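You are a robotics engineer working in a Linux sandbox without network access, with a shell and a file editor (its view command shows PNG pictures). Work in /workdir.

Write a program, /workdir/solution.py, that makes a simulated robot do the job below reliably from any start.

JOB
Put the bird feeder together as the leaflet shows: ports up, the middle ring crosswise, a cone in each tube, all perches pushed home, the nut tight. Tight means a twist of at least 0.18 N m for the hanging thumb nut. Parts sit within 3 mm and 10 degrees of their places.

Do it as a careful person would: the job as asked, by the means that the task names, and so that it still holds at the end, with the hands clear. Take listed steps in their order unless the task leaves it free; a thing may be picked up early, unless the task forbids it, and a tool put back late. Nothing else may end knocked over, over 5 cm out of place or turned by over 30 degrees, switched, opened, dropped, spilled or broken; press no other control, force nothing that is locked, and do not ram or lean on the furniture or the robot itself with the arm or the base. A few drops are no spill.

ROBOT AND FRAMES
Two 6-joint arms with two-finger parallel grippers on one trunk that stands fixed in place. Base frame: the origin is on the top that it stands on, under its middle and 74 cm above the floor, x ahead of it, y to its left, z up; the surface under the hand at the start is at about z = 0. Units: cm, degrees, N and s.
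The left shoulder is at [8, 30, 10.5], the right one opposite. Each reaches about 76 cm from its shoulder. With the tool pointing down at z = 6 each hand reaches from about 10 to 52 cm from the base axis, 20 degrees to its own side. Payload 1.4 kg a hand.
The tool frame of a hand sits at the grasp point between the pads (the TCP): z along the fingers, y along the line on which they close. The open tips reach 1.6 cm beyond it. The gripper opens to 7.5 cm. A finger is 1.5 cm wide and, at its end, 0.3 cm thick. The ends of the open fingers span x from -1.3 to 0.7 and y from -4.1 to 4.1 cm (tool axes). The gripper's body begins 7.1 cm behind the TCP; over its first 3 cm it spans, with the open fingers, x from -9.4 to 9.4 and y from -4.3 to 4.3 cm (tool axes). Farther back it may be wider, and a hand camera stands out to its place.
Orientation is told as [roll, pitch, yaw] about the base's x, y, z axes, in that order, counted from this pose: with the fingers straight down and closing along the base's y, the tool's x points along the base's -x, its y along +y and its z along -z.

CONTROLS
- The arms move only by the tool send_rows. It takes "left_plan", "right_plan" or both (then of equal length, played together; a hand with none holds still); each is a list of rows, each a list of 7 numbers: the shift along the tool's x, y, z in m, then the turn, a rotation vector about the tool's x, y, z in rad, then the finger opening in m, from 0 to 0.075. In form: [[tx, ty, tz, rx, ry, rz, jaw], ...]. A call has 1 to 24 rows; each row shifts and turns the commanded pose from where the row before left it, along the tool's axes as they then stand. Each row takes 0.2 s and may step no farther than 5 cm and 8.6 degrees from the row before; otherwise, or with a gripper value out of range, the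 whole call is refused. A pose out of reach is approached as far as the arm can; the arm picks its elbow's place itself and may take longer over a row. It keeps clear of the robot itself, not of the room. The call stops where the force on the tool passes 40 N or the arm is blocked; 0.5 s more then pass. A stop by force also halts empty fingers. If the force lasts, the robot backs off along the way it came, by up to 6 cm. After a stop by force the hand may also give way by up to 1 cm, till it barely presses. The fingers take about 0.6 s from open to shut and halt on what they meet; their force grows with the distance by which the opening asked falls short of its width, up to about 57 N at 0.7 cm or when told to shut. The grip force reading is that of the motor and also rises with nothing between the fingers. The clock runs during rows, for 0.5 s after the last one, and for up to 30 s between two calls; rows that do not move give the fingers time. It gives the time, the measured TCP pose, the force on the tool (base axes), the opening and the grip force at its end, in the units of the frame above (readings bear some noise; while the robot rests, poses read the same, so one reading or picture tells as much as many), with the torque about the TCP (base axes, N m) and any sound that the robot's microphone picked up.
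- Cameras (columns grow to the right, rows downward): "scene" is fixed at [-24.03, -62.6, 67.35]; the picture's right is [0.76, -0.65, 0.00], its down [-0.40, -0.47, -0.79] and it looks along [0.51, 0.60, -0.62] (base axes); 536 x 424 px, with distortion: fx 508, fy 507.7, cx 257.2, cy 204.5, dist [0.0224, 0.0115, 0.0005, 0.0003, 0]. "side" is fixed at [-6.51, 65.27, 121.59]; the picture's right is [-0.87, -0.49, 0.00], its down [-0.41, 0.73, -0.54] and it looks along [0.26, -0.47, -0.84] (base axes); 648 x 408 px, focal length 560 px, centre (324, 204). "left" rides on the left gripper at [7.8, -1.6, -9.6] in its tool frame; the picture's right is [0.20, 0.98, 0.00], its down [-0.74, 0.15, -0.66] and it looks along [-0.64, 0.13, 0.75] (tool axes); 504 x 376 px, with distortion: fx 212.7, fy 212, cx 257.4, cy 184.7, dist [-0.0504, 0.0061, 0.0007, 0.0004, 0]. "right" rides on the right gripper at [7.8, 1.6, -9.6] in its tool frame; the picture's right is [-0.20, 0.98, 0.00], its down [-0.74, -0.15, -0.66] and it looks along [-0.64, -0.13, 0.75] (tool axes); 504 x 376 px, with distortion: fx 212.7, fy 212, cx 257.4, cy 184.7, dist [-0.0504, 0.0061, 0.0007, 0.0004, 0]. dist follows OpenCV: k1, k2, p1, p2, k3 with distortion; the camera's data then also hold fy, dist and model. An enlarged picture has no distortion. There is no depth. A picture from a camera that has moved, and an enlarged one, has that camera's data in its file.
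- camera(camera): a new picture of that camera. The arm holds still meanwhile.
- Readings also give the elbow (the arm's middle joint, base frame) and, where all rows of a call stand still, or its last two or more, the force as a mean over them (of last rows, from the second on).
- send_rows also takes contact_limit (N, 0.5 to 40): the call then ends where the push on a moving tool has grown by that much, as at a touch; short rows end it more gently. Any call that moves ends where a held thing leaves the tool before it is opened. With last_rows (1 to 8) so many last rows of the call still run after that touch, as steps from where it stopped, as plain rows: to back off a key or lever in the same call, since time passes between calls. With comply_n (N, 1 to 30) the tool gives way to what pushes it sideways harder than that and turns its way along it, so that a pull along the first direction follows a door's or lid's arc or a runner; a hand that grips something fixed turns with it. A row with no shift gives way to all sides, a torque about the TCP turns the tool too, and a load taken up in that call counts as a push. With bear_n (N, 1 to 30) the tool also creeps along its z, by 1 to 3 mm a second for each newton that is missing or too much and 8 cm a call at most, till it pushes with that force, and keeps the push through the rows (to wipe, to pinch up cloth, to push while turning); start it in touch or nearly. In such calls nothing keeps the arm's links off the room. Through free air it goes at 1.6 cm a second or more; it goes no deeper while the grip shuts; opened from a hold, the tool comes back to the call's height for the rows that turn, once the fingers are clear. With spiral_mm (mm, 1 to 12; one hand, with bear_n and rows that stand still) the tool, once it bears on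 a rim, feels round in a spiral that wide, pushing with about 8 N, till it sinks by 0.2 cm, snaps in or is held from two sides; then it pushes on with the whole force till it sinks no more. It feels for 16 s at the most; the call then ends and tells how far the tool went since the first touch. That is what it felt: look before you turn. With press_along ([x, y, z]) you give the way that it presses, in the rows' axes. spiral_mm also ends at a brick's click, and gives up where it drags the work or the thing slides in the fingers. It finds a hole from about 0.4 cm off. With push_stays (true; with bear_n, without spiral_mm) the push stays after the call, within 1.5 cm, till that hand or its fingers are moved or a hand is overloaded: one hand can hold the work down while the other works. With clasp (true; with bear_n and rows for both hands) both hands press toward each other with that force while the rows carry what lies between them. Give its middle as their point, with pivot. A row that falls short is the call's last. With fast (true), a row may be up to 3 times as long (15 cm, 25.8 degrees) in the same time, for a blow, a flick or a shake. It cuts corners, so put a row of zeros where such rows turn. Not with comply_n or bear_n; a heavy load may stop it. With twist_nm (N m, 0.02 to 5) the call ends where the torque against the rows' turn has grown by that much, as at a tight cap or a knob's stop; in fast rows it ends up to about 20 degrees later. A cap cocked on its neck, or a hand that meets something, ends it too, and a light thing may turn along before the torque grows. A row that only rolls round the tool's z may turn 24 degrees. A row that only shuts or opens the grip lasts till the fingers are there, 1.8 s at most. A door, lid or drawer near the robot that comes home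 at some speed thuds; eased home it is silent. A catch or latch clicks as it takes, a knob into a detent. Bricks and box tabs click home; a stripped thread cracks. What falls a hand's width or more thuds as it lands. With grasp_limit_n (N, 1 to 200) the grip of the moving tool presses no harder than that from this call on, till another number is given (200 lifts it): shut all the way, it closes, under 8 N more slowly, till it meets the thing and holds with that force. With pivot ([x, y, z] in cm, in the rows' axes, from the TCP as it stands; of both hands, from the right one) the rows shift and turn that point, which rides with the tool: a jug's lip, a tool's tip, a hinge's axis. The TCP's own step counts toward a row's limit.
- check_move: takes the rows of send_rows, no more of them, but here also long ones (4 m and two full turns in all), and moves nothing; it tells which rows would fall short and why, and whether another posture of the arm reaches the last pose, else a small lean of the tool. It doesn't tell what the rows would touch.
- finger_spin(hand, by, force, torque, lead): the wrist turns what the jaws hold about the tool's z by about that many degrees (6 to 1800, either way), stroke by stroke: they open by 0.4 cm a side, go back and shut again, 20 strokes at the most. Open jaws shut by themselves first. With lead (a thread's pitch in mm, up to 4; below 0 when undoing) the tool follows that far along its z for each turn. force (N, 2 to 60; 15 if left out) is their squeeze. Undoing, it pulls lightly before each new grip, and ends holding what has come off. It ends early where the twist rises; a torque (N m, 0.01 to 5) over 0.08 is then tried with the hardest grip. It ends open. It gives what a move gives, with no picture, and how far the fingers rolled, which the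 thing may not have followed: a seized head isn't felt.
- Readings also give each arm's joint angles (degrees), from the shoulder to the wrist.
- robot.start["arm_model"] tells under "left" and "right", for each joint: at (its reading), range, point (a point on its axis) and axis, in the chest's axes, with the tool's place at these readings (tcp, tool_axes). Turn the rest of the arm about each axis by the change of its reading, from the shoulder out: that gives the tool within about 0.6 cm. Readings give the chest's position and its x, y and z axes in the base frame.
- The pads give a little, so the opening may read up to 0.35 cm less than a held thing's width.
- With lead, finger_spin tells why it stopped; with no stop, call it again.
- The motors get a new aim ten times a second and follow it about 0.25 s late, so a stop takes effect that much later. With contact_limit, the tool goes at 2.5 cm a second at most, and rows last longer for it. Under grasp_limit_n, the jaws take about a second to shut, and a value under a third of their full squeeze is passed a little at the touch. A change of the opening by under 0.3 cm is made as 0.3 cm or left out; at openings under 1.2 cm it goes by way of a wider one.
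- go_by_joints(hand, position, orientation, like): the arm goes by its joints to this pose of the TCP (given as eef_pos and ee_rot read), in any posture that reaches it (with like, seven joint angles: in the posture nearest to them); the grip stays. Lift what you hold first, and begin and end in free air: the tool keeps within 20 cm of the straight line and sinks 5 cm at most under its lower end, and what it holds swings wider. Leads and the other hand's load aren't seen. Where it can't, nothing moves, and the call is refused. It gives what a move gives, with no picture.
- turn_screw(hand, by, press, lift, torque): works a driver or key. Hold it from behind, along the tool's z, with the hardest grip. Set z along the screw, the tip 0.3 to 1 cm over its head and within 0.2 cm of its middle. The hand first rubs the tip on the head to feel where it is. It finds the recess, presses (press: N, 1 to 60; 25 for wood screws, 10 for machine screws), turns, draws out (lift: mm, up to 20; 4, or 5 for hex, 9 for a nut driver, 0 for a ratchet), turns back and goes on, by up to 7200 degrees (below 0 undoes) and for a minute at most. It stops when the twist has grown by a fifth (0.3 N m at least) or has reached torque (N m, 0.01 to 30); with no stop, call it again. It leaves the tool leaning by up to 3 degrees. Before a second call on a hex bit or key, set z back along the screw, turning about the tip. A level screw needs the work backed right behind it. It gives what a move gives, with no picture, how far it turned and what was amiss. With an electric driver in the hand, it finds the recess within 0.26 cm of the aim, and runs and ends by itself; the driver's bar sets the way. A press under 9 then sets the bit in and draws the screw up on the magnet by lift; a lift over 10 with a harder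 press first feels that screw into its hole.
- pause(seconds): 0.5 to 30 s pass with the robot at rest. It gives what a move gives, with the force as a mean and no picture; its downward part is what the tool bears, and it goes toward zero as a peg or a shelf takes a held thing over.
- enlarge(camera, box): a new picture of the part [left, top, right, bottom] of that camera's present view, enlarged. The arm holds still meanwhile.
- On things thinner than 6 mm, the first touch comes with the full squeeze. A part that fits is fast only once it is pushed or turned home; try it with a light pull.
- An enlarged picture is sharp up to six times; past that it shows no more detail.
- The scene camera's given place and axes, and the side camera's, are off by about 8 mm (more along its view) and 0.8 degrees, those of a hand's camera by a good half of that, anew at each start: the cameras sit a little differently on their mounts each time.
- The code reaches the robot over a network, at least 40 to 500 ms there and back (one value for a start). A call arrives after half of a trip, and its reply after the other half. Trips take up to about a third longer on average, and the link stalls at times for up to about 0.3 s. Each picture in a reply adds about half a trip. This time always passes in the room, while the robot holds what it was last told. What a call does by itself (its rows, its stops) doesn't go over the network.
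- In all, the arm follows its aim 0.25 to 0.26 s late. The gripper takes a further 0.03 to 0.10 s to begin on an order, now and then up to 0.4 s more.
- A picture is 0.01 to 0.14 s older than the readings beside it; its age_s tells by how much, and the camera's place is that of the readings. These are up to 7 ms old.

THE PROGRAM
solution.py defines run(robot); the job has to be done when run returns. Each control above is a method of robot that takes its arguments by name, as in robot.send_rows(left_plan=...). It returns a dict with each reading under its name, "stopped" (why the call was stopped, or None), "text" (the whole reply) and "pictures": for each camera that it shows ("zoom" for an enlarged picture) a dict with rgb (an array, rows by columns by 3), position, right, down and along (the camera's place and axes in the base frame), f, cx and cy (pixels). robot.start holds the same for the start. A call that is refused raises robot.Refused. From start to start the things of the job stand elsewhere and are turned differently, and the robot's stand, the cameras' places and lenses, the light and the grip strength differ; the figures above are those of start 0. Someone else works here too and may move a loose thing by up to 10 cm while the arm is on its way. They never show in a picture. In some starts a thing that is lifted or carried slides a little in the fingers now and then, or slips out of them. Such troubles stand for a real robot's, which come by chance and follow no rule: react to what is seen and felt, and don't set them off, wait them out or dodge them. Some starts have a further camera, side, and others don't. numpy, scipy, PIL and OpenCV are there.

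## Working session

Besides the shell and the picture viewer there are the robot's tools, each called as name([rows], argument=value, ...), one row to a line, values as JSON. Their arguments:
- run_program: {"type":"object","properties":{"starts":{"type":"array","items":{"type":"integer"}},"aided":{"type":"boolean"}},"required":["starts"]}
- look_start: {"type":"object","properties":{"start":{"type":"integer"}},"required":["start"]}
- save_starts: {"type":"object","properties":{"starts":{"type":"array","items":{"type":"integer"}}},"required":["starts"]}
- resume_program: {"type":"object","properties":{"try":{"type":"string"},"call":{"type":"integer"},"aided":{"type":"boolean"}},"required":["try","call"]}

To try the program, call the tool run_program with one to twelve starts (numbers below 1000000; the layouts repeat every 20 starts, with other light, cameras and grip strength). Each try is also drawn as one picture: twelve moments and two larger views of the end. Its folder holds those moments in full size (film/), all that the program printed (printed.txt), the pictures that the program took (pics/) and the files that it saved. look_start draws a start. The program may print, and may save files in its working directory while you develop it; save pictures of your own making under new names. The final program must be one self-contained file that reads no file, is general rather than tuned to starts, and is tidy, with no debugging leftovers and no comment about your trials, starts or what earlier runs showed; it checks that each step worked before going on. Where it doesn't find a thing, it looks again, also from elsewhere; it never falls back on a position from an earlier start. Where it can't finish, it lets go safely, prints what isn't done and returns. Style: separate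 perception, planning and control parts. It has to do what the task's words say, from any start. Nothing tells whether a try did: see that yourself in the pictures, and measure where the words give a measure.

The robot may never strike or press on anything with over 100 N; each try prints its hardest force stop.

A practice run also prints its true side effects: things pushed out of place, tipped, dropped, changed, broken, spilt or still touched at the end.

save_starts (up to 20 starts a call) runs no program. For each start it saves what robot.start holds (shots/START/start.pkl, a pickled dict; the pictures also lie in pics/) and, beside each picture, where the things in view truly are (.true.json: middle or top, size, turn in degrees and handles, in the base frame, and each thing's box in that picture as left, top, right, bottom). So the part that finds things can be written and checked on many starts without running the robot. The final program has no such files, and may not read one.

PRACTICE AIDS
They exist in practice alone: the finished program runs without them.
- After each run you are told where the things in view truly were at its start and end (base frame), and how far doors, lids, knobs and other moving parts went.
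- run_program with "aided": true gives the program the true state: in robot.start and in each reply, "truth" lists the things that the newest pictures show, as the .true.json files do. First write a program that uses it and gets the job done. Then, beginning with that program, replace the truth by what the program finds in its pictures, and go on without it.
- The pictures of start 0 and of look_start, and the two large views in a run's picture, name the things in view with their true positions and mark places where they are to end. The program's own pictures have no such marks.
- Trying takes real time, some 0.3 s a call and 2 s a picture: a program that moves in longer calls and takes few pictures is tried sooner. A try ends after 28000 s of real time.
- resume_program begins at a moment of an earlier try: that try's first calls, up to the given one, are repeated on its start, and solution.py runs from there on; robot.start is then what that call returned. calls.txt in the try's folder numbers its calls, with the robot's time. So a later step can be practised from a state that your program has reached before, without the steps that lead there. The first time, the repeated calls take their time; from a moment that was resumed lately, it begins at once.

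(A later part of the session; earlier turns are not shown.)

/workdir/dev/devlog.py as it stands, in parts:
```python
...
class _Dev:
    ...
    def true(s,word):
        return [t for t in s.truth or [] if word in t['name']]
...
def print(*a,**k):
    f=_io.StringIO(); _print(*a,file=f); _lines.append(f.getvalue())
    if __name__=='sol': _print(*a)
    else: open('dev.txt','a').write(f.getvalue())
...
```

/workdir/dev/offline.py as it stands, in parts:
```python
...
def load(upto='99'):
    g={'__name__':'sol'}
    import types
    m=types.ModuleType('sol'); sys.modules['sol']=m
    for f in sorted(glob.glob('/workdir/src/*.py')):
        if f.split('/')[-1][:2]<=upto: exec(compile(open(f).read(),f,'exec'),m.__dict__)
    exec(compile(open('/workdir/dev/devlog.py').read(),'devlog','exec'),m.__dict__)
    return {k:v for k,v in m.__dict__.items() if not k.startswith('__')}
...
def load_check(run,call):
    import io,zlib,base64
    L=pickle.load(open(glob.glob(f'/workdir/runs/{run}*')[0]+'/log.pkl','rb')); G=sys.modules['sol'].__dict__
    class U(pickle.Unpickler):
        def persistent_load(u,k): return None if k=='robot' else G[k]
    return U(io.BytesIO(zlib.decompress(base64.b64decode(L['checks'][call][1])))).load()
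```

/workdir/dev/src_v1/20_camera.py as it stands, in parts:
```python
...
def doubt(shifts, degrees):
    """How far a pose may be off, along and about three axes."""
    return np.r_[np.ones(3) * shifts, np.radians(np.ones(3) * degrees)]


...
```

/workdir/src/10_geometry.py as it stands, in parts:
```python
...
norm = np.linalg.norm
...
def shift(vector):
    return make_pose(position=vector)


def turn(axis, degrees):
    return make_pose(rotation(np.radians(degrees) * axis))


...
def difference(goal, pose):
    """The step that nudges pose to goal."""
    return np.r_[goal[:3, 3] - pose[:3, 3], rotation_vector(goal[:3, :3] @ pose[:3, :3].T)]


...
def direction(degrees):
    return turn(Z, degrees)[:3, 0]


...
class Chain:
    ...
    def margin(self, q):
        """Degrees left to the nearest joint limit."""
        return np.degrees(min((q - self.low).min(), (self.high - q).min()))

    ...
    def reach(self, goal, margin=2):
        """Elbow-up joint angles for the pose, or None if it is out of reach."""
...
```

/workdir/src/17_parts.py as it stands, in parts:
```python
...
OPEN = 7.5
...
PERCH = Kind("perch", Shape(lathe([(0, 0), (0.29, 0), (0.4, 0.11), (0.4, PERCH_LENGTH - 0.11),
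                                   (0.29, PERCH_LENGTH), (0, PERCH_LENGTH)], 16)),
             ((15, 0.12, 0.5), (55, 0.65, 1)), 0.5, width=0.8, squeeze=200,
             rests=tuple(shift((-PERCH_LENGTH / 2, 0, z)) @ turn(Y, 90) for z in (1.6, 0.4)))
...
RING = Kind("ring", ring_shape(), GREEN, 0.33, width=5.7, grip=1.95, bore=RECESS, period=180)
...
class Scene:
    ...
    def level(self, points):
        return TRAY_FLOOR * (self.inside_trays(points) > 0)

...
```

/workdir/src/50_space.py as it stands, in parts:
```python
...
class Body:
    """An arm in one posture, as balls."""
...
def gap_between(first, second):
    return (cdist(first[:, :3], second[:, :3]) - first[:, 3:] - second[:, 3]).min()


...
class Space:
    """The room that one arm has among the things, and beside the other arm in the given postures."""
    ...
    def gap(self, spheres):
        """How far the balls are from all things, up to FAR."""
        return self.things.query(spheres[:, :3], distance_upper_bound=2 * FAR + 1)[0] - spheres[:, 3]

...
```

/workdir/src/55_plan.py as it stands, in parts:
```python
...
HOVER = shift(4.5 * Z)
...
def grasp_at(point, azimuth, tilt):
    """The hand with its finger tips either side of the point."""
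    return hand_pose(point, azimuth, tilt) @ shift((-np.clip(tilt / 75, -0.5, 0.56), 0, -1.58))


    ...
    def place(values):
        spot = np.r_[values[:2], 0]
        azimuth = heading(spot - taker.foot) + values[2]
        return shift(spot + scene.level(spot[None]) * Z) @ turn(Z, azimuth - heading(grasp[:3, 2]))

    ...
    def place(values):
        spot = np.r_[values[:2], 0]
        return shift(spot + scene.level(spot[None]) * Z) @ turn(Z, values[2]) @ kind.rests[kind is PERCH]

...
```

```bash
cd /workdir; cut -c1-220 runs/019_start0/dev.txt | grep -v "seek\|climb" | tail -n +8 | head -130
```

```text
level [-0.13  0.24] -0.05 [ 0.13 -0.09  0.06  0.07  0.1  -0.06 -0.11 -0.07 -0.   -0.05 -0.17  0.09 -0.   -0.02  0.05  0.18 -0.04  0.   -0.07]
   lost []
== call 64 step1 t=116 real 201
   yaw [31.24 -2.1   0.12] 0.64 [(-61, 0.55), (1, 0.65), (2, 0.75), (2, 0.75), (2, 0.75), (19, 0.55)]
== call 88 step2 t=168 real 256
   lying ring [ 0.05 -0.    0.09  0.05 -0.05  0.58] 0.59/0.84
   held ring [-0.03 -0.05 -0.03 -0.27 -0.39 -0.16] 0.61/0.81 5.66
   lying perch [-0.08 -0.04 -0.1   0.   -0.   -0.31] 0.94/0.82
   held perch [ 0.06  0.01 -0.07  0.01  0.83  0.16] 0.79/0.46 0.68
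   held ring [ 0.   -0.01  0.    0.11 -0.03  0.11] 0.57/0.13 5.62
      relate [-0.12  0.24  0.12] 0.91 [0.73 0.6 ] [ 0.04  0.   -0.01  0.06 -0.21  0.28]
   rel [-0.15  0.25  1.26] [0.03 0.55]
      relate [0.12 0.12 0.36] 0.75 [0.74 0.59] [-0.03  0.    0.01  0.01 -0.   -0.  ]
   rel [-0.03 -0.01 -0.6 ] [-1.01 -0.46]
   depth 0.61 0.37 [ 0.02 -0.   -1.48]
   lying perch [-0.55 -0.02 -0.12 -0.01 -0.   -0.55] 0.95/0.81
   held perch [-0.04  0.02 -0.    0.26  0.48 -0.19] 0.75/0.44 0.68
   held ring [ 0.01 -0.01 -0.01  0.05  0.33  0.7 ] 0.62/0.53 5.62
      relate [0.24 0.   0.24] 1.1 [0.74 0.62] [ 0.   -0.03 -0.01 -0.43 -0.2  -0.3 ]
   rel [-0.08 -0.2   1.16] [ 0.79 -0.29]
      relate [-0.24  0.    0.36] 1.0 [0.71 0.6 ] [-0.01  0.01 -0.    0.13  0.07  0.18]
   rel [ 0.07  0.07 -0.14] [-1.08 -0.75]
      relate [0.24 0.   0.24] 1.28 [0.73 0.61] [-0.    0.   -0.   -0.03  0.    0.28]
   rel [ 0.13 -0.01  1.07] [-0.22 -0.29]
      relate [-0.24  0.    0.36] 0.95 [0.71 0.6 ] [-0.01  0.02 -0.    0.07  0.04  0.08]
   rel [-0.02  0.01 -0.52] [-0.22  0.09]
   depth 0.65 0.4 [ 0.01 -0.01 -1.44]
   ways 20 0.88 right 2
   held ring [-0.01 -0.    0.02  0.18 -0.12 -0.21] 0.60/0.39 5.62
   ways 20 0.88 right 2
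   handiest right 0.44 2
   lying ring [-0.01  0.1   0.2   0.32 -0.31  0.41] 0.68/0.23
   held ring [-0.03  0.    0.09 -0.06  0.02 -0.23] 0.62/0.09 5.66
   lying base [-0.09  0.09  0.2  -0.08 -0.03 -0.56] 0.65/0.69
   held ring [-0.01  0.    0.    0.26 -0.31  0.28] 0.66/0.20 5.66
      relate [-0.12  0.24  0.12] 1.06 [0.56 0.79] [ 0.02  0.   -0.01 -0.23 -0.02 -0.25]
   rel [-0.09  0.25 25.78] [0.19 0.57]
      relate [-0.24  0.24  0.12] 1.05 [0.61 0.74] [-0.01 -0.01 -0.   -0.17  0.18  0.44]
   rel [-0.03 -0.07 25.11] [0.27 0.33]
      relate [-0.12  0.24  0.12] 0.97 [0.6  0.78] [-0.02 -0.   -0.01 -0.21  0.11  0.14]
   rel [-0.02  0.05 23.24] [0.42 0.54]
      relate [-0.24 -0.24  0.  ] 1.18 [0.57 0.65] [-0.05 -0.01  0.01  0.08 -0.23 -0.47]
   rel [-0.09 -0.04  3.59] [-0.59 -0.67]
   lying base [ 0.26  0.12  0.19 -0.02 -0.04  0.27] 0.49/0.64
   lying base [-0.01  0.02  0.21 -0.07 -0.09 -7.44] 0.52/0.73
   lying base [ -0.18  -0.02   0.27  -0.04  -0.06 -11.15] 0.34/0.49
   seated [ 0.08 -0.19 -0.13] [ 0.02 -0.46] 8 [0.5  0.57]
   TRUE [(' base', [31.3, -2.9, 12.4], -90.0, 0), (' ring', [31.3, -2.9, 3.5], 1.0, 0)]
== call 277 step3 t=424 real 811
   ways 35 1.0 right 48
   handiest left 0.66 -54
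   lying cone [ 0.1  -0.02  0.15 -0.15  0.15  1.15] 0.83/0.64
   held cone [-0.06 -0.06  0.08  0.18 -0.44 -0.11] 0.91/0.52 1.79
   lying base [-0.11 -0.22 -0.29 -0.13 -0.07  0.45] 0.69/0.64
   held cone [ 0.02 -0.01 -0.03  0.29  0.    0.07] 0.88/0.60 1.79
      relate [-0.12 -0.12 -0.48] 1.03 [0.81 0.76] [ 0.02 -0.03 -0.01  0.12  0.01  0.06]
   rel [-0.07 -0.2  25.71] [ 0.24 -0.3 ]
      relate [-0.48 -0.36 -0.48] 1.17 [0.78 0.7 ] [-0.    0.01  0.   -0.03 -0.   -0.04]
   rel [-0.06 -0.07 24.88] [-0.1   0.01]
      relate [-0.24 -0.24 -0.36] 1.07 [0.76 0.76] [-0.    0.    0.   -0.03 -0.03 -0.03]
   rel [ 0.07  0.06 24.18] [-0.06  0.07]
      relate [-0.6  -0.48 -0.12] 1.1 [0.81 0.61] [-0.01 -0.02 -0.    0.43  0.65 -0.09]
   rel [0.01 0.07 6.09] [ 0.72 -0.29]
   lying base [ 0.12 -0.05 -0.31 -0.07 -0.04  0.24] 0.59/0.63
   lying base [ 0.13  0.35  0.13  0.02 -0.06 -0.17] 0.53/0.60
   lying base [ 0.01 -0.01 -0.32 -0.15 -0.08 -0.69] 0.64/0.71
   seated [0.07 0.   0.  ] [0.41 0.02] 0 [0.74 0.64]
   TRUE [(' base', [31.3, -2.9, 12.4], -90.0, 0), (' cone', [31.4, -2.9, 5.7], -164.0, 0), (' ring', [31.3, -2.9, 3.5], 1.0, 0)]
== call 325 step4 t=477 real 896
   ways 37 1.0 right 48
   handiest left 0.7 -54
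   lying tube [ 0.28 -0.04  0.14 -0.19 -0.18 -2.04] 0.75/0.99
   held tube [ 0.01 -0.02  0.01  0.49 -0.62  0.11] 0.71/0.99 4.94
   lying base [-0.02 -0.06 -0.3  -0.21 -0.07 -0.58] 0.66/0.59
   held tube [-0.01  0.01  0.02 -0.92 -0.03  0.13] 0.64/0.99 4.94
      relate [-0.12 -0.36 -0.48] 0.81 [0.53 0.64] [-0.01  0.02 -0.03  0.26  0.21  0.19]
   rel [-0.3  -0.29 25.34] [ 0.32 -0.42]
      relate [-0.24 -0.36 -0.48] 0.86 [0.53 0.73] [-0.    0.01 -0.02  0.17  0.28 -0.01]
   rel [-0.05 -0.03 25.44] [ 0.37 -0.36]
      relate [-0.12 -0.36 -0.12] 0.86 [0.35 0.71] [ 0.   -0.01 -0.    0.28 -0.04  0.26]
   rel [ 0.13  0.12 23.94] [-0.22 -0.48]
      relate [-0.48 -0.36 -0.12] 0.97 [0.56 0.61] [-0.04  0.06 -0.01 -0.21  0.44 -0.54]
   rel [0.05 0.25 5.82] [0.32 0.25]
   lying base [ 0.31 -0.38 -0.28 -0.1  -0.12  0.38] 0.62/0.53
   lying base [ 0.17  0.27  0.18 -0.2  -0.1   0.25] 0.56/0.48
   lying base [-0.05 -0.04 -0.24 -0.19 -0.11  0.19] 0.58/0.59
   seated [ 0.03 -0.01  0.31] [ 0.24 -0.1 ] 0 [0.59 0.62]
   TRUE [(' base', [31.6, -3.4, 12.4], -90.0, 0), (' tube', [31.6, -3.4, 6.6], -170.0, 0), (' cone', [31.6, -3.3, 5.7], -164.0, 0)]
== call 371 step5 t=527 real 982
   lying ring [ 0.04  0.03  0.06 -0.01 -0.06  0.71] 0.63/0.87
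   held ring [ 0.01 -0.04 -0.05 -0.28 -0.35 -0.13] 0.63/0.87 5.66
   lying perch [-0.53 -0.15 -0.17  0.01 -0.    0.41] 0.94/0.80
   held perch [-0.1  -0.01 -0.03  0.26  0.68  0.33] 0.80/0.49 0.68
   held ring [-0.   -0.    0.    0.14 -0.05  0.1 ] 0.62/0.24 5.62
!! 399 no fitting posture for the right arm
   held ring [ 0.01  0.   -0.01 -0.18  0.05 -0.22] 0.66/0.38 5.62
!! 412 no room to set the perch down
!! 412 no room to set the perch down
!! 412 no room to set the perch down
Traceback (most recent call last):
  File "solution.py", line 2197, in run
    try: main(robot)
         ~~~~^^^^^^^
  File "solution.py", line 2205, in main
    steps[b.step](); b.step+=1; DEV.check(b,'step%d'%b.step)
    ~~~~~~~~~~~~~^^
  File "solution.py", line 2203, in <lambda>
    steps=[b.survey,lambda:b.persist(b.square_up)]+[lambda s=s:b.persist(b.mount,*s) for s in LEAFLET]
                                                               ~~~~~~~~~^^^^^^^^^^^^
  File "solution.py", line 2141, in persist
    self.recover()
    ~~~~~~~~~~~~^^
  File "solution.py", line 2133, in recover
    self.put(part, spare_place(self.scene, part))
                   ~~~~~~~~~~~^^^^^^^^^^^^^^^^^^
  File "solution.py", line 1450, in spare_place
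    raise Trouble(f"no room to set the {kind.name} down")
<run_path>.Trouble: no room to set the perch down

real 1110 cpu 191 calls 412 pics 163
```

View /workdir/runs/019_start3/film.png

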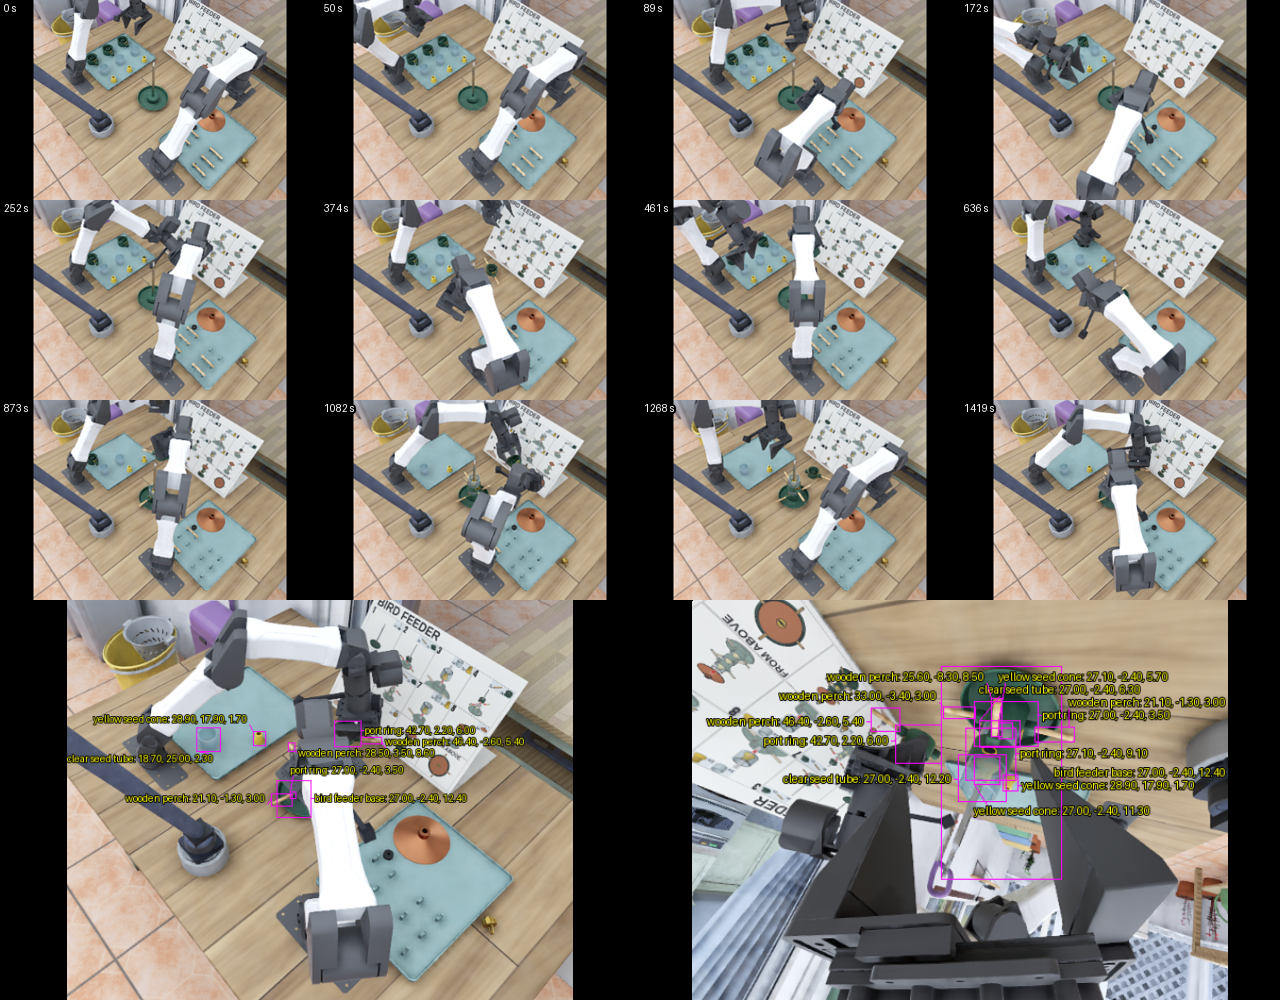

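```bash
cd /workdir; for s in 2 3; do echo START $s; grep "TRUE\|seated\|== call\|!!\|depth\|ways\|handiest\|yaw\|^   \[" runs/019_start$s/dev.txt | cut -c1-190; done; grep -h "climb meeting" runs/019_start*/dev.txt
```

```text
START 2
   [-0.17  0.44 -1.12 -1.47  0.99  0.69] [ 0.48 -0.37 -0.6 ] [0.32 0.42 0.01] [-0.16 -0.15 -0.18] 
   [ 0.55  0.43 -0.54 -1.57  2.1   2.06] [ 0.19 -0.44  0.14] [-0.15  0.14  0.05] [0.16 0.15 0.18]
== call 68 step1 t=139 real 230
   yaw [26.66 -7.91 -0.01] 0.64 [(-45, 0.42), (-1, 0.66), (-1, 0.76), (-1, 0.76), (-1, 0.76), (0, 0.76)]
== call 94 step2 t=198 real 299
   depth 0.68 0.46 [ 0.01 -0.   -1.44]
   depth 0.71 0.44 [ 0.    0.   -1.44]
   ways 18 0.88 right -1
   ways 18 0.88 right -1
   handiest right 0.54 -1
   seated [-0.07  0.01  0.01] [ 1.06 -0.21] -1 [0.56 0.7 ]
   TRUE [(' base', [26.5, -7.7, 12.4], -91.0, 0), (' ring', [26.5, -7.7, 3.5], 178.0, 0)]
== call 277 step3 t=462 real 850
   ways 34 1.0 left -60
   handiest left 0.71 -60
   seated [ 0.03 -0.06  0.01] [-0.2  -0.25] 0 [0.73 0.66]
   TRUE [(' base', [26.5, -7.7, 12.4], -91.0, 0), (' cone', [26.5, -7.8, 5.7], 163.0, 0), (' ring', [26.5, -7.7, 3.5], 178.0, 0)]
== call 329 step4 t=533 real 976
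   ways 36 1.0 left -60
   handiest left 0.54 -60
   seated [-0.03 -0.07  0.31] [0.81 0.32] -1 [0.61 0.64]
   TRUE [(' base', [26.7, -8.2, 12.4], -91.0, 0), (' tube', [26.7, -8.2, 6.6], -117.0, 1), (' cone', [26.7, -8.1, 5.7], 164.0, 0)]
== call 378 step5 t=588 real 1076
   depth 0.63 0.45 [ 0.01 -0.01 -1.48]
   depth 0.64 0.46 [-0.01 -0.01 -1.44]
   ways 24 0.92 right 79
   ways 24 0.92 right 79
   handiest right 0.57 79
   seated [-0.05 -0.   -0.  ] [-0.19 -0.18] -1 [0.64 0.62]
   TRUE [(' base', [27.5, -7.1, 12.4], -101.0, 0), (' ring', [27.5, -7.1, 9.1], 79.0, 0), (' tube', [27.5, -7.1, 6.3], -125.0, 0)]
== call 565 step6 t=845 real 1602
   ways 36 1.0 left -60
   handiest left 0.71 -60
   seated [ 0.06 -0.01  0.02] [0.73 0.26] 0 [0.68 0.67]
   TRUE [(' base', [27.5, -7.1, 12.4], -101.0, 0), (' cone', [27.5, -7.2, 11.3], -176.0, 0), (' ring', [27.5, -7.2, 9.1], 79.0, 0)]
== call 609 step7 t=892 real 1684
   ways 36 1.0 left -60
   handiest left 0.54 -60
   seated [ 0.01 -0.07  0.29] [ 1.08 -0.06] -2 [0.68 0.6 ]
   TRUE [(' base', [27.6, -7.5, 12.4], -100.0, 0), (' tube', [27.7, -7.6, 12.2], -79.0, 1), (' cone', [27.7, -7.5, 11.3], -175.0, 0)]
== call 650 step8 t=939 real 1776
!! 650 no way to grasp the ring
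   yaw [28.38 -7.32  0.02] 0.56 []
!! 675 no way to grasp the ring
   yaw [28.4  -7.35  0.07] 0.55 []
!! 697 no way to grasp the ring
   yaw [28.34 -7.34 -0.02] 0.45 []
!! 728 no way to grasp the ring
START 3
   [-0.72  0.41 -0.43  0.65 -2.3   1.18] [ 0.3  -0.9   0.22] [ 0.08 -0.17  0.05] [-0.03  0.19 -0.04] 
   [ 0.4   0.18 -0.24  0.36 -0.01 -1.37] [-0.38 -0.13  0.45] [ 0.27  0.02 -0.01] [ 0.03 -0.19  0.04]
== call 64 step1 t=115 real 189
   yaw [25.52 -3.07 -0.09] 0.65 [(-7, 0.58), (-3, 0.71), (-2, 0.71), (-1, 0.72), (0, 0.71), (1, 0.71)]
== call 94 step2 t=172 real 254
   depth 0.59 0.42 [-0.05 -0.05 -1.48]
   depth 0.55 0.31 [-0.01  0.   -1.48]
   ways 18 0.86 right -1
   ways 18 0.86 right -1
   handiest right 0.51 -1
   [218] right right hand out of reach, approached as far as the arm can: row 3 (row 3: the arm would meet the other arm; short by 2.7 cm and 4.0 degrees)
!! 218 the right arm was stopped: out of reach
   yaw [25.56 -3.12  0.05] 0.67 [(-38, 0.45), (0, 0.77), (0, 0.79), (0, 0.79), (0, 0.79), (0, 0.79)]
   ways 18 0.86 right 0
   handiest right 0.51 0
   seated [-0.01 -0.02 -0.01] [ 0.58 -0.04] 1 [0.58 0.71]
   TRUE [(' base', [26.3, -2.8, 12.4], -90.0, 0), (' ring', [26.3, -2.8, 3.5], 0.0, 0)]
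== call 308 step3 t=494 real 885
   ways 38 1.0 right 54
   handiest left 0.7 -60
   seated [-0.04 -0.04 -0.  ] [-0.05 -0.28] 0 [0.72 0.66]
   TRUE [(' base', [26.3, -2.8, 12.4], -90.0, 0), (' cone', [26.2, -2.8, 5.7], -148.0, 0), (' ring', [26.3, -2.8, 3.5], 0.0, 0)]
== call 359 step4 t=553 real 988
   ways 38 1.0 right 54
   handiest left 0.61 -60
   seated [-0.   -0.    0.31] [0.74 0.03] 1 [0.61 0.66]
   TRUE [(' base', [26.5, -3.3, 12.4], -90.0, 0), (' tube', [26.6, -3.3, 6.6], 142.0, 0), (' cone', [26.5, -3.2, 5.7], -148.0, 0)]
== call 407 step5 t=615 real 1102
   depth 0.75 0.31 [ 0.    0.   -1.48]
   depth 0.75 0.44 [-0.01  0.01 -1.4 ]
   ways 27 0.93 right 81
   ways 27 0.93 right 81
   handiest right 0.55 81
   seated [-0.05 -0.03 -0.  ] [ 0.18 -0.46] -2 [0.67 0.68]
   TRUE [(' base', [26.9, -2.2, 12.4], -100.0, 0), (' ring', [26.9, -2.2, 9.1], -100.0, 0), (' tube', [26.9, -2.2, 6.3], 132.0, 0)]
== call 595 step6 t=911 real 1702
   ways 37 1.0 right 54
   handiest left 0.7 -60
   seated [ 0.03 -0.01 -0.  ] [1.09 0.6 ] 0 [0.68 0.67]
   TRUE [(' base', [26.9, -2.2, 12.4], -100.0, 0), (' cone', [27.0, -2.2, 11.3], 170.0, 0), (' ring', [26.9, -2.2, 9.1], -104.0, 0)]
== call 644 step7 t=965 real 1801
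   ways 37 1.0 right 54
   handiest left 0.52 -60
   seated [-0.05 -0.    0.32] [0.44 0.5 ] -1 [0.61 0.63]
   TRUE [(' base', [27.0, -2.4, 12.4], -101.0, 0), (' tube', [27.0, -2.4, 12.2], -178.0, 1), (' cone', [27.0, -2.4, 11.3], 170.0, 0)]
== call 691 step8 t=1018 real 1900
   depth 0.71 0.39 [ 0.02  0.   -1.44]
!! 746 no way to grasp the perch
   yaw [26.64 -2.42 -0.  ] 0.52 []
   [806] left stopped in row 4 (left hand): the held thing left the tool; the commanded pose is now the measured one
!! 807 the left arm was stopped: stopped in row 4 (left hand): the held thing left the tool; the commanded pose is now the measured one
   yaw [26.58 -2.49  0.07] 0.48 []
!! 917 no way to grasp the perch
   yaw [26.64 -2.49  0.07] 0.54 []
!! 980 no way to grasp the perch
   climb meeting [0.9  0.74 0.87 0.82] [ 48. -18.  10. -42.  77. -29.   1.]
   climb meeting [0.68 0.07 0.33 0.52] [  23.    4.   13.  -59.   53. -135.  -23.]
   climb meeting [0.72 0.7  0.73 0.71] [ 29.  13.  22. -23.  68. -35.   2.]
   climb meeting [0.33 0.54 0.38 0.31] [ 35.  12.  12. -59.  26. -66.  21.]
   climb meeting [0.84 0.71 0.88 0.76] [ 44. -14.  12. -24.  63. -39.   1.]
   climb meeting [0.63 0.65 0.34 0.56] [  15.   -3.   16.  -29.   50. -126.  -17.]
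   climb meeting [0.7  0.81 0.73 0.66] [ 40.  25.  14. -59.  55. -18.  -0.]
   climb meeting [0.76 0.86 0.87 0.83] [ 41.  -6.  13. -43.  77. -44.   6.]
   climb meeting [0.3  0.26 0.74 0.64] [ 24. -17.  17. -46.  50. -91.  -2.]
   climb meeting [0.9  0.8  0.9  0.79] [ 41. -12.  10. -31.  55. -24.   1.]
   climb meeting [0.75 0.71 0.41 0.74] [  33.   28.   13.  -17.   22. -122.  165.]
   climb meeting [0.43 0.75 0.19 0.65] [  47.   -6.   13.  -14.   28. -107.  152.]
   climb meeting [0.71 0.8  0.87 0.88] [ 48.  -0.  12. -27.  88. -35.   1.]
```

```bash
cd /workdir/dev; cat > mv.py <<'E'
"mv.py RUN a b: moves between calls"
from offline import *
L=pickle.load(open(glob.glob(f'/workdir/runs/{sys.argv[1]}*')[0]+'/log.pkl','rb'))
word=sys.argv[4:] 
for m in L['moves']:
    if int(sys.argv[2])<=m['call']<=int(sys.argv[3]):
        d=m['d']; h=m['h']; e=difference(m['pose'],m['goal'])/doubt(1,1)
        T=d.get('truth') or []; out=[]
        for w in word:
            c=[t for t in T if w in t['name']]
            if c: t=min(c,key=lambda t:norm(t['centre']-m['pose'][:3,3])); out.append((t['centre'],t['yaw'],t['tilt']))
        print(m['call'],h[0],'%.0f'%d['time_s'],m['pose'][:3,3].round(1),'e',e.round(1),'F',np.round(d[h+'_force']),'w',d[h+'_gripper_width'],*out)
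E
python3 mv.py 019_start2 366 378 tube base; echo; python3 mv.py 019_start2 535 565 ring base
```

```text
367 l 576 [26.7 -7.1 22.3] e [-0.2  0.1 -0.1  0.1  0.5 -0.1] F [ 1. -3.  3.] w 4.95 ([26.4, -7.7, 20.5], -117.0, 1) ([26.5, -7.7, 12.4], -91.0, 0)
368 l 580 [26.8 -7.2  9.3] e [-0.1 -0.  -0.2  0.3 -0.1  0.2] F [ 2. -1.  2.] w 4.95 ([26.5, -7.8, 7.5], -116.0, 0) ([26.5, -7.7, 12.4], -91.0, 0)
371 l 581 [26.7 -7.2  8.7] e [ 0.  -0.1 -0.1  0.1 -0.   0. ] F [ 0. -0.  1.] w 4.95 ([26.4, -7.9, 7.0], -117.0, 0) ([26.5, -7.7, 12.4], -91.0, 0)
372 l 582 [26.8 -7.3  8.3] e [ 0.1 -0.2  0.3 -0.6 -0.5  0.1] F [-1.  3.  5.] w 4.95 ([26.5, -8.0, 6.6], -117.0, 0) ([26.6, -7.9, 12.4], -91.0, 0)
373 l 585 [26.9 -7.6  8.3] e [ 0.2 -0.4  0.4 -1.3 -0.7 -0. ] F [ 2. -3.  1.] w 4.95 ([26.7, -8.2, 6.6], -117.0, 0) ([26.7, -8.2, 12.4], -91.0, 0)
374 l 586 [26.8 -7.3  7.9] e [ 0.1 -0.1  0.1 -0.6 -0.   0.1] F [ 1. -1. -0.] w 6.83 ([26.7, -8.2, 6.6], -117.0, 1) ([26.7, -8.2, 12.4], -91.0, 0)
375 l 588 [23.8 -2.8 10.6] e [-0.  -0.1 -0.1 -0.2 -0.   0.2] F [ 2. -3.  0.] w 6.83 ([26.7, -8.2, 6.6], -117.0, 1) ([26.7, -8.2, 12.4], -91.0, 0)

535 l 816 [40.6 11.1 23.6] e [-0.1  0.1  0.  -0.1  0.1 -0.1] F [ 4. -1.  3.] w 7.49 ([26.5, -8.5, 28.3], 79.0, 1) ([26.7, -8.2, 12.4], -91.0, 0)
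536 l 818 [31.4 10.7 21. ] e [-0.  -0.1  0.1 -0.3 -0.2 -0. ] F [ 4. -2.  4.] w 7.49 ([26.5, -8.5, 28.3], 79.0, 1) ([26.7, -8.2, 12.4], -91.0, 0)
537 l 819 [23.  12.6 16.6] e [ 0.  -0.1  0.2 -0.3 -0.1 -0.1] F [ 2. -2.  3.] w 7.49 ([18.4, 30.7, 1.9], -88.0, 0) ([26.7, -8.2, 12.4], -91.0, 0)
538 l 820 [19.5  7.8 18.6] e [ 0.   0.1  0.2 -0.1  0.   0. ] F [ 1. -2. -0.] w 7.49 ([26.5, -8.5, 28.3], 79.0, 1) ([26.7, -8.2, 12.4], -91.0, 0)
539 l 822 [14.2  3.8 21.2] e [ 0.   0.1  0.  -0.1  0.1 -0.1] F [1. 0. 1.] w 7.49 ([26.5, -8.5, 28.3], 79.0, 1) ([26.7, -8.2, 12.4], -91.0, 0)
542 r 824 [26.5 -9.1 29. ] e [-0.2 -0.2 -0.2 -0.8  0.7  0.1] F [2. 0. 2.] w 5.64 ([26.2, -8.6, 27.0], 79.0, 1) ([26.7, -8.2, 12.4], -91.0, 0)
543 r 824 [26.6 -9.  29. ] e [-0.1 -0.1 -0.2 -0.6  0.4 -0.1] F [-1. -1. -3.] w 5.64 ([26.3, -8.5, 27.1], 79.0, 1) ([26.7, -8.2, 12.4], -91.0, 0)
544 r 825 [26.7 -8.8 29.1] e [-0.   0.  -0.1 -0.3  0.4  0. ] F [-1. -2. -5.] w 5.64 ([26.4, -8.4, 27.2], 79.0, 1) ([26.7, -8.2, 12.4], -91.0, 0)
547 r 827 [27.  -8.6 28.6] e [-0.  -0.   0.1  0.   0.1  0. ] F [-2.  1. -1.] w 5.64 ([26.7, -8.1, 26.7], 79.0, 0) ([26.7, -8.2, 12.4], -91.0, 0)
550 r 829 [27.1 -8.7 27.8] e [ 0.1 -0.1  0.1 -0.   0.2 -0.1] F [0. 2. 4.] w 5.64 ([26.8, -8.2, 25.8], 79.0, 1) ([26.7, -8.2, 12.4], -91.0, 0)
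551 r 830 [27.  -8.6 26.6] e [-0.   0.  -0.  -0.4  0.1 -0. ] F [3. 1. 3.] w 5.64 ([26.8, -8.2, 24.7], 79.0, 1) ([26.7, -8.2, 12.4], -91.0, 0)
554 r 834 [27.7 -7.9 23.6] e [ 0.6  0.7  1.5  2.6 -2.5  0.2] F [-3. -1.  7.] w 5.64 ([27.4, -7.3, 21.9], 79.0, 3) ([27.1, -7.7, 12.6], -92.0, 3)
555 r 836 [27.4 -8.  12.8] e [ 0.4  0.7  0.5  1.6 -1.   0. ] F [2. 1. 2.] w 5.64 ([27.2, -7.4, 11.0], 80.0, 4) ([27.2, -7.4, 12.4], -101.0, 0)
558 r 839 [27.3 -7.9 11.4] e [-0.   0.1 -0.2 -0.4  0.4 -0. ] F [ 3. -0.  1.] w 5.64 ([27.3, -7.4, 9.6], 79.0, 1) ([27.2, -7.4, 12.4], -101.0, 0)
559 r 840 [27.5 -7.7 10.9] e [ 0.1  0.3  0.  -0.1 -0.   0.1] F [-2. -3.  4.] w 5.64 ([27.4, -7.2, 9.1], 79.0, 1) ([27.3, -7.3, 12.4], -101.0, 0)
560 r 843 [27.5 -7.6 10.8] e [ 0.2  0.3  0.2  0.6 -0.4 -0.1] F [ 0. -2. -4.] w 5.64 ([27.5, -7.1, 9.1], 79.0, 0) ([27.5, -7.1, 12.4], -101.0, 0)
561 r 844 [27.6 -7.7 10.8] e [ 0.3  0.2  0.2  0.5 -0.4 -0.3] F [-2. -0. -3.] w 7.49 ([27.5, -7.1, 9.1], 79.0, 0) ([27.5, -7.1, 12.4], -101.0, 0)
562 r 845 [ 23.9 -11.6  13.2] e [ 0.3  0.3  0.   0.7 -0.4  0.2] F [-0. -1. -4.] w 7.49 ([27.5, -7.1, 9.1], 79.0, 0) ([27.5, -7.1, 12.4], -101.0, 0)
```

```bash
cd /workdir/dev; python3 mv.py 019_start2 551 562 tube | cut -d' ' -f1-3,20-; python3 mv.py 019_start3 578 592 tube ring base;  grep -n "lying base\|== call" ../runs/019_start2/dev.txt | head -24
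```

```text
551 r 830 ] F [3. 1. 3.] w 5.64 ([26.7, -8.2, 6.6], -117.0, 1)
554 r 834 [-3. -1.  7.] w 5.64 ([26.9, -7.9, 6.9], -117.0, 3)
555 r 836 0. ] F [2. 1. 2.] w 5.64 ([27.2, -7.5, 6.6], -126.0, 1)
558 r 839 3. -0.  1.] w 5.64 ([27.2, -7.4, 6.6], -126.0, 1)
559 r 840 F [-2. -3.  4.] w 5.64 ([27.3, -7.3, 6.3], -126.0, 0)
560 r 843 0. -2. -4.] w 5.64 ([27.5, -7.1, 6.3], -125.0, 0)
561 r 844 -0. -3.] w 7.49 ([27.5, -7.1, 6.3], -125.0, 0)
562 r 845  0.2] F [-0. -1. -4.] w 7.49 ([27.5, -7.1, 6.3], -125.0, 0)
580 r 896 [25.5 -4.2 27.9] e [ 0.  -0.1  0.  -0.2  0.3 -0.1] F [2. 2. 3.] w 5.64 ([26.6, -3.3, 6.6], 142.0, 0) ([26.6, -3.4, 25.9], -99.0, 1) ([26.5, -3.3, 12.4], -90.0, 0)
581 r 897 [25.5 -4.1 26.8] e [ 0.   0.  -0.  -0.4  0.3 -0.1] F [3. 2. 2.] w 5.64 ([26.6, -3.3, 6.6], 142.0, 0) ([26.6, -3.3, 24.8], -99.0, 1) ([26.5, -3.3, 12.4], -90.0, 0)
584 r 901 [25.6 -3.7 23.1] e [ 0.1  0.4  0.9  1.8 -1.1  0.4] F [ 0. -0.  6.] w 5.64 ([26.6, -2.9, 6.6], 138.0, 0) ([26.6, -2.9, 21.4], -99.0, 8) ([26.5, -2.9, 12.4], -94.0, 0)
585 r 903 [25.6 -3.5 12.9] e [ 0.1  0.6  0.5  1.2 -0.5  0.6] F [0. 0. 3.] w 5.63 ([26.6, -2.5, 6.6], 133.0, 0) ([26.6, -2.5, 11.1], -100.0, 1) ([26.6, -2.5, 12.4], -99.0, 0)
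588 r 905 [25.6 -3.4 11.7] e [-0.   0.1  0.  -0.1  0.5  0.3] F [-1. -1.  3.] w 5.63 ([26.6, -2.5, 6.6], 133.0, 0) ([26.6, -2.5, 9.8], -99.0, 2) ([26.6, -2.5, 12.4], -99.0, 0)
589 r 906 [25.7 -3.3 11. ] e [ 0.   0.1  0.1 -0.1  0.3  0.4] F [-2. -2.  4.] w 5.63 ([26.7, -2.4, 6.3], 133.0, 0) ([26.7, -2.4, 9.2], -99.0, 1) ([26.6, -2.4, 12.4], -99.0, 0)
590 r 909 [25.8 -3.1 10.9] e [ 0.1  0.4  0.3  0.7 -0.2  0.5] F [3. 3. 2.] w 5.63 ([26.9, -2.2, 6.3], 132.0, 0) ([26.9, -2.2, 9.1], -100.0, 0) ([26.9, -2.2, 12.4], -100.0, 0)
591 r 910 [25.8 -3.1 10.9] e [ 0.1  0.3  0.2  0.5 -0.1  0.4] F [ 0. -1. -2.] w 7.5 ([26.9, -2.2, 6.3], 132.0, 0) ([26.9, -2.2, 9.1], -100.0, 0) ([26.9, -2.2, 12.4], -100.0, 0)
592 r 911 [23.1 -7.5 14. ] e [ 0.3  0.2  0.2  0.6 -0.3  0.2] F [ 0.  2. -2.] w 7.5 ([26.9, -2.2, 6.3], 132.0, 0) ([26.9, -2.2, 9.1], -100.0, 0) ([26.9, -2.2, 12.4], -100.0, 0)
17:== call 68 step1 t=139 real 230
23:== call 94 step2 t=198 real 299
59:   lying base [ 0.07 -0.14  0.07 -0.03 -0.07  4.7 ] 0.65/0.59
69:   lying base [ 0.46  0.32  0.04 -0.12  0.02  0.43] 0.53/0.60
70:   lying base [-0.    0.04  0.07  0.    0.09 -2.7 ] 0.53/0.66
71:   lying base [-0.01  0.26  0.22  0.31 -0.16  0.86] 0.50/0.64
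74:== call 277 step3 t=462 real 850
81:   lying base [ 0.13  0.15 -0.04 -0.15 -0.09 -2.01] 0.66/0.74
91:   lying base [-0.02 -0.03  0.02 -0.05 -0.04  0.43] 0.62/0.68
92:   lying base [ 0.03 -0.16 -0.01  0.12  0.02  0.68] 0.60/0.58
93:   lying base [-0.03 -0.05  0.06 -0.17 -0.01 -0.  ] 0.70/0.77
96:== call 329 step4 t=533 real 976
101:   lying base [ 0.09 -0.09 -0.15 -0.14 -0.03 -0.22] 0.66/0.67
113:   lying base [ 0.17 -0.42 -0.07 -0.1  -0.02 -8.65] 0.49/0.60
114:   lying base [-0.17 -0.12 -0.04  0.08 -0.03  9.63] 0.58/0.54
115:   lying base [-0.07 -0.06 -0.02 -0.34  0.04  8.76] 0.63/0.67
118:== call 378 step5 t=588 real 1076
153:   lying base [-0.21 -0.03 -0.07  0.03 -0.02  9.69] 0.55/0.49
163:   lying base [ 0.82  1.18 -0.01  0.18 -0.09 -8.46] 0.54/0.59
164:   lying base [-0.04  0.03  0.01  0.16 -0.11 -0.13] 0.54/0.67
165:   lying base [ 0.03 -0.04 -0.08  0.06  0.28 -1.05] 0.55/0.57
168:== call 565 step6 t=845 real 1602
174:   lying base [ 0.02  0.03 -0.13 -0.04  0.22 -1.27] 0.61/0.65
184:   lying base [ 0.04 -0.01 -0.18 -0.05  0.22  0.03] 0.64/0.64
```

```bash
cd /workdir/dev; cat > t28.py <<'E'
from offline import *
def why(sp,tool,op):
    arm=sp.arm; q=arm.chain.reach(tool,-30)
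    if q is None: return 'none'
    body=Body(arm,q,op); hand=body.hand; moving=np.r_[hand,body.fore]
    floor=(moving[:,2]-moving[:,3]-sp.scene.level(moving)+.3).min()
    return 'q%s m%.0f fl%.1f th%.1f self%.1f rob%.1f'%(np.degrees(q).round(),arm.chain.margin(q),floor,sp.gap(np.r_[moving,body.upper[5:]]).min(),gap_between(hand,body.upper)-1,gap_between(moving,sp.robot)-1)
b=load_check('019_start2',650); l,r=b.arms; sc=b.scene
print(l.foot,np.degrees(l.chain.low),np.degrees(l.chain.high))
ring=[p for p in sc.parts if p.kind is RING][0]; print(ring.middle)
sp=Space(l,sc,without=[ring],partner=[])
for az in (-90,-60,0,90,120,180):
  for lean in (0,10,20):
    tool=shift(ring.place[:3,3]+.5*Z)@turn(Y,lean)@grasp_at(0*Z,az,0)
    print(az,lean,why(sp,tool,OPEN),'|',why(sp,HOVER@tool,OPEN)[-34:])
b=load_check('019_start3',691); l,r=b.arms; sc=b.scene
p=min([p for p in sc.parts if p.kind is PERCH],key=lambda p:norm(p.middle-r.foot)); print(p.middle)
sp=Space(r,sc,without=[p],partner=[])
for az in (-90,90):
 for tilt in (0,-15):
  for lean in (0,10,20,30):
    tool=shift(p.middle)@turn(Y,lean)@grasp_at(-.6*Z+.5*direction(az),az,tilt)
    print(az,tilt,lean,why(sp,tool,2.6),'|',why(sp,HOVER@tool,2.6)[-34:])
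E
python3 t28.py; python3 - <<'E'
import json,glob
for s in range(20):
    T={}
    for f in glob.glob(f'/workdir/shots/{s}/**/*.true.json',recursive=True):
        d=json.load(open(f)); d=d if isinstance(d,list) else d.get('things',d)
        for t in d: T[tuple(t['centre'])]=t['name']
    print(s,min((c for c,n in T.items() if 'ring' in n)),sorted(c[:2] for c,n in T.items() if 'perch' in n)[:2])
E
```

```text
[ 5.77 29.83  6.35] [-148.17  -87.56    0.88  -89.47    2.99 -117.31] [172.83 118.44 173.88  86.53 178.99 118.69]
[19.01 30.75  1.9 ]
-90 0 q[ 14. -27. 149.  60.  90. -76.] m25 fl0.7 th1.6 self-1.4 rob17.9 | ] m15 fl5.2 th4.7 self-1.5 rob19.3
-90 10 q[ 12. -15. 142.  63.  88. -78.] m23 fl-0.1 th1.9 self-0.3 rob18.8 | ] m11 fl4.4 th5.4 self-0.1 rob20.2
-90 20 q[ 10.  -4. 136.  68.  86. -81.] m18 fl-0.7 th2.3 self1.0 rob19.7 | 1.] m7 fl3.8 th6.0 self1.0 rob20.3
-60 0 q[ 10. -22. 145.  57.  90. -50.] m28 fl0.7 th1.7 self-0.8 rob19.8 | ] m18 fl5.2 th4.9 self-0.9 rob21.0
-60 10 q[  9. -10. 139.  61.  88. -51.] m25 fl-0.0 th1.8 self0.4 rob20.3 | .] m14 fl4.5 th5.1 self0.3 rob20.4
-60 20 q[  8.   2. 133.  66.  87. -53.] m21 fl-0.7 th1.7 self1.6 rob20.5 | 3.] m9 fl3.8 th5.2 self1.3 rob20.3
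0 0 q[ -3. -16. 142.  55.  90.  -3.] m32 fl0.6 th2.0 self-4.5 rob19.5 | ] m20 fl5.1 th3.9 self-1.4 rob19.4
0 10 q[ -3.  -5. 136.  59.  90.  -3.] m27 fl0.5 th2.0 self-2.2 rob20.2 | .] m16 fl5.0 th3.9 self0.1 rob19.9
0 20 q[ -2.   7. 130.  64.  91.  -2.] m22 fl0.4 th2.0 self0.2 rob21.8 | .] m11 fl4.9 th3.8 self1.0 rob21.0
90 0 q[-22. -26. 148.  59.  90.  68.] m26 fl0.7 th1.6 self-1.3 rob16.5 | ] m16 fl5.2 th4.7 self-1.4 rob16.2
90 10 q[-18. -14. 141.  63.  93.  72.] m24 fl-0.1 th1.8 self-0.2 rob18.4 | ] m12 fl4.4 th5.4 self-0.1 rob17.9
90 20 q[-15.  -3. 135.  68.  95.  76.] m19 fl-0.7 th2.3 self1.0 rob20.6 | 6.] m7 fl3.8 th6.0 self1.0 rob19.8
120 0 q[-23. -32. 151.  62.  90.  97.] m22 fl0.7 th1.5 self-2.7 rob15.6 | ] m13 fl5.2 th4.8 self-2.8 rob15.5
120 10 q[-18. -20. 145.  66.  93. 102.] m17 fl0.0 th2.0 self-1.8 rob17.5 | .] m9 fl4.5 th5.3 self-1.5 rob17.2
120 20 q[-15.  -9. 138.  70.  95. 106.] m13 fl-0.6 th1.9 self-0.6 rob19.5 | .] m5 fl3.9 th4.9 self-0.2 rob18.9
180 0 none | none
180 10 none | none
180 20 none | none
[ 16.29 -27.45   2.  ]
-90 0 0 q[-11. -37. 151.  67.  90.  79.] m22 fl1.2 th0.7 self-2.6 rob18.7 | ] m11 fl5.7 th4.0 self-1.7 rob18.8
-90 0 10 q[ -9. -24. 146.  68.  92.  81.] m20 fl0.9 th0.6 self-1.1 rob19.1 | .] m8 fl5.4 th3.8 self-0.6 rob19.1
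-90 0 20 q[ -7. -12. 141.  71.  93.  83.] m17 fl0.6 th0.6 self0.2 rob19.9 | 3.] m5 fl5.1 th3.5 self0.2 rob19.6
-90 0 30 q[ -6.  -0. 136.  75.  93.  85.] m14 fl0.4 th0.6 self1.4 rob21.4 | 5.] m2 fl4.9 th3.3 self0.6 rob20.7
-90 -15 0 q[-32. -27. 151.  65.  78.  58.] m23 fl1.0 th0.6 self-2.7 rob15.2 | ] m11 fl5.5 th4.0 self-1.7 rob14.7
-90 -15 10 q[-26. -17. 147.  67.  81.  64.] m22 fl0.8 th0.6 self-1.2 rob17.7 | .] m9 fl5.3 th3.7 self-0.7 rob17.0
-90 -15 20 q[-22.  -7. 142.  70.  84.  69.] m19 fl0.5 th0.6 self0.3 rob20.2 | 9.] m6 fl5.0 th3.5 self0.0 rob19.1
-90 -15 30 q[-19.   3. 137.  73.  86.  73.] m15 fl0.3 th0.4 self1.3 rob22.6 | 4.] m3 fl4.8 th3.3 self0.6 rob21.2
90 0 0 q[ 36. -30. 148.  62.  89. -54.] m26 fl1.2 th0.7 self-1.9 rob14.8 | ] m15 fl5.7 th4.0 self-1.2 rob16.4
90 0 10 q[ 29. -19. 144.  65.  85. -61.] m23 fl0.9 th0.6 self-0.4 rob15.6 | ] m11 fl5.4 th3.8 self-0.2 rob17.2
90 0 20 q[ 25.  -8. 139.  69.  81. -67.] m19 fl0.6 th0.6 self0.7 rob16.4 | 7.] m8 fl5.1 th3.5 self0.6 rob18.0
90 0 30 q[ 22.   2. 133.  74.  79. -71.] m15 fl0.4 th0.6 self1.8 rob17.2 | 1.] m3 fl4.9 th3.3 self1.0 rob18.8
90 -15 0 q[ 49. -16. 145.  63.  99. -41.] m25 fl1.0 th0.6 self-0.6 rob13.2 | ] m13 fl5.5 th4.0 self-0.6 rob14.4
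90 -15 10 q[ 42.  -8. 141.  66.  94. -49.] m22 fl0.8 th0.6 self0.3 rob13.7 | .] m10 fl5.3 th3.7 self0.3 rob15.1
90 -15 20 q[ 37.  -0. 136.  70.  90. -56.] m19 fl0.5 th0.6 self1.2 rob14.3 | 6.] m7 fl5.0 th3.5 self0.9 rob15.7
90 -15 30 q[ 33.   8. 132.  74.  87. -62.] m14 fl0.3 th0.4 self2.2 rob14.9 | 2.] m3 fl4.8 th3.3 self1.1 rob16.3
0 (24.1, 35.0, 1.9) [(20.4, -39.7), (20.4, -27.3)]
1 (23.2, 30.8, 1.9) [(21.6, -47.9), (22.8, -35.6)]
2 (18.4, 30.7, 1.9) [(16.6, -44.7), (16.6, -32.3)]
3 (18.5, 35.2, 1.9) [(16.6, -39.7), (16.6, -27.3)]
4 (18.5, 36.5, 1.9) [(16.6, -39.7), (16.6, -27.3)]
5 (19.5, 34.7, 1.9) [(16.6, -39.7), (16.6, -27.3)]
6 (19.1, 34.7, 1.9) [(16.6, -39.7), (16.6, -27.3)]
7 (24.5, 34.7, 1.9) [(21.6, -39.7), (21.6, -27.3)]
8 (19.5, 34.7, 1.9) [(17.0, -43.3), (17.9, -30.9)]
9 (22.0, 31.0, 1.9) [(20.1, -46.2), (21.1, -33.8)]
10 (19.5, 34.7, 1.9) [(16.6, -39.7), (16.6, -27.3)]
11 (24.1, 30.7, 1.9) [(19.4, -37.4), (21.0, -49.7)]
12 (22.7, 31.0, 1.9) [(21.6, -44.7), (21.6, -32.3)]
13 (22.7, 59.9, 1.9) [(20.4, -16.7), (21.0, -4.3)]
14 (19.5, 34.7, 1.9) [(16.9, -43.0), (16.9, -30.6)]
15 (19.5, 34.7, 1.9) [(16.6, -39.7), (16.6, -27.3)]
16 (24.5, 34.7, 1.9) [(21.6, -39.7), (21.6, -27.3)]
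17 (22.5, 30.4, 1.9) [(22.9, -37.1), (23.2, -49.5)]
18 (19.5, 34.7, 1.9) [(16.6, -39.7), (16.6, -27.3)]
19 (19.1, 35.7, 1.9) [(16.6, -39.7), (16.6, -27.3)]
```

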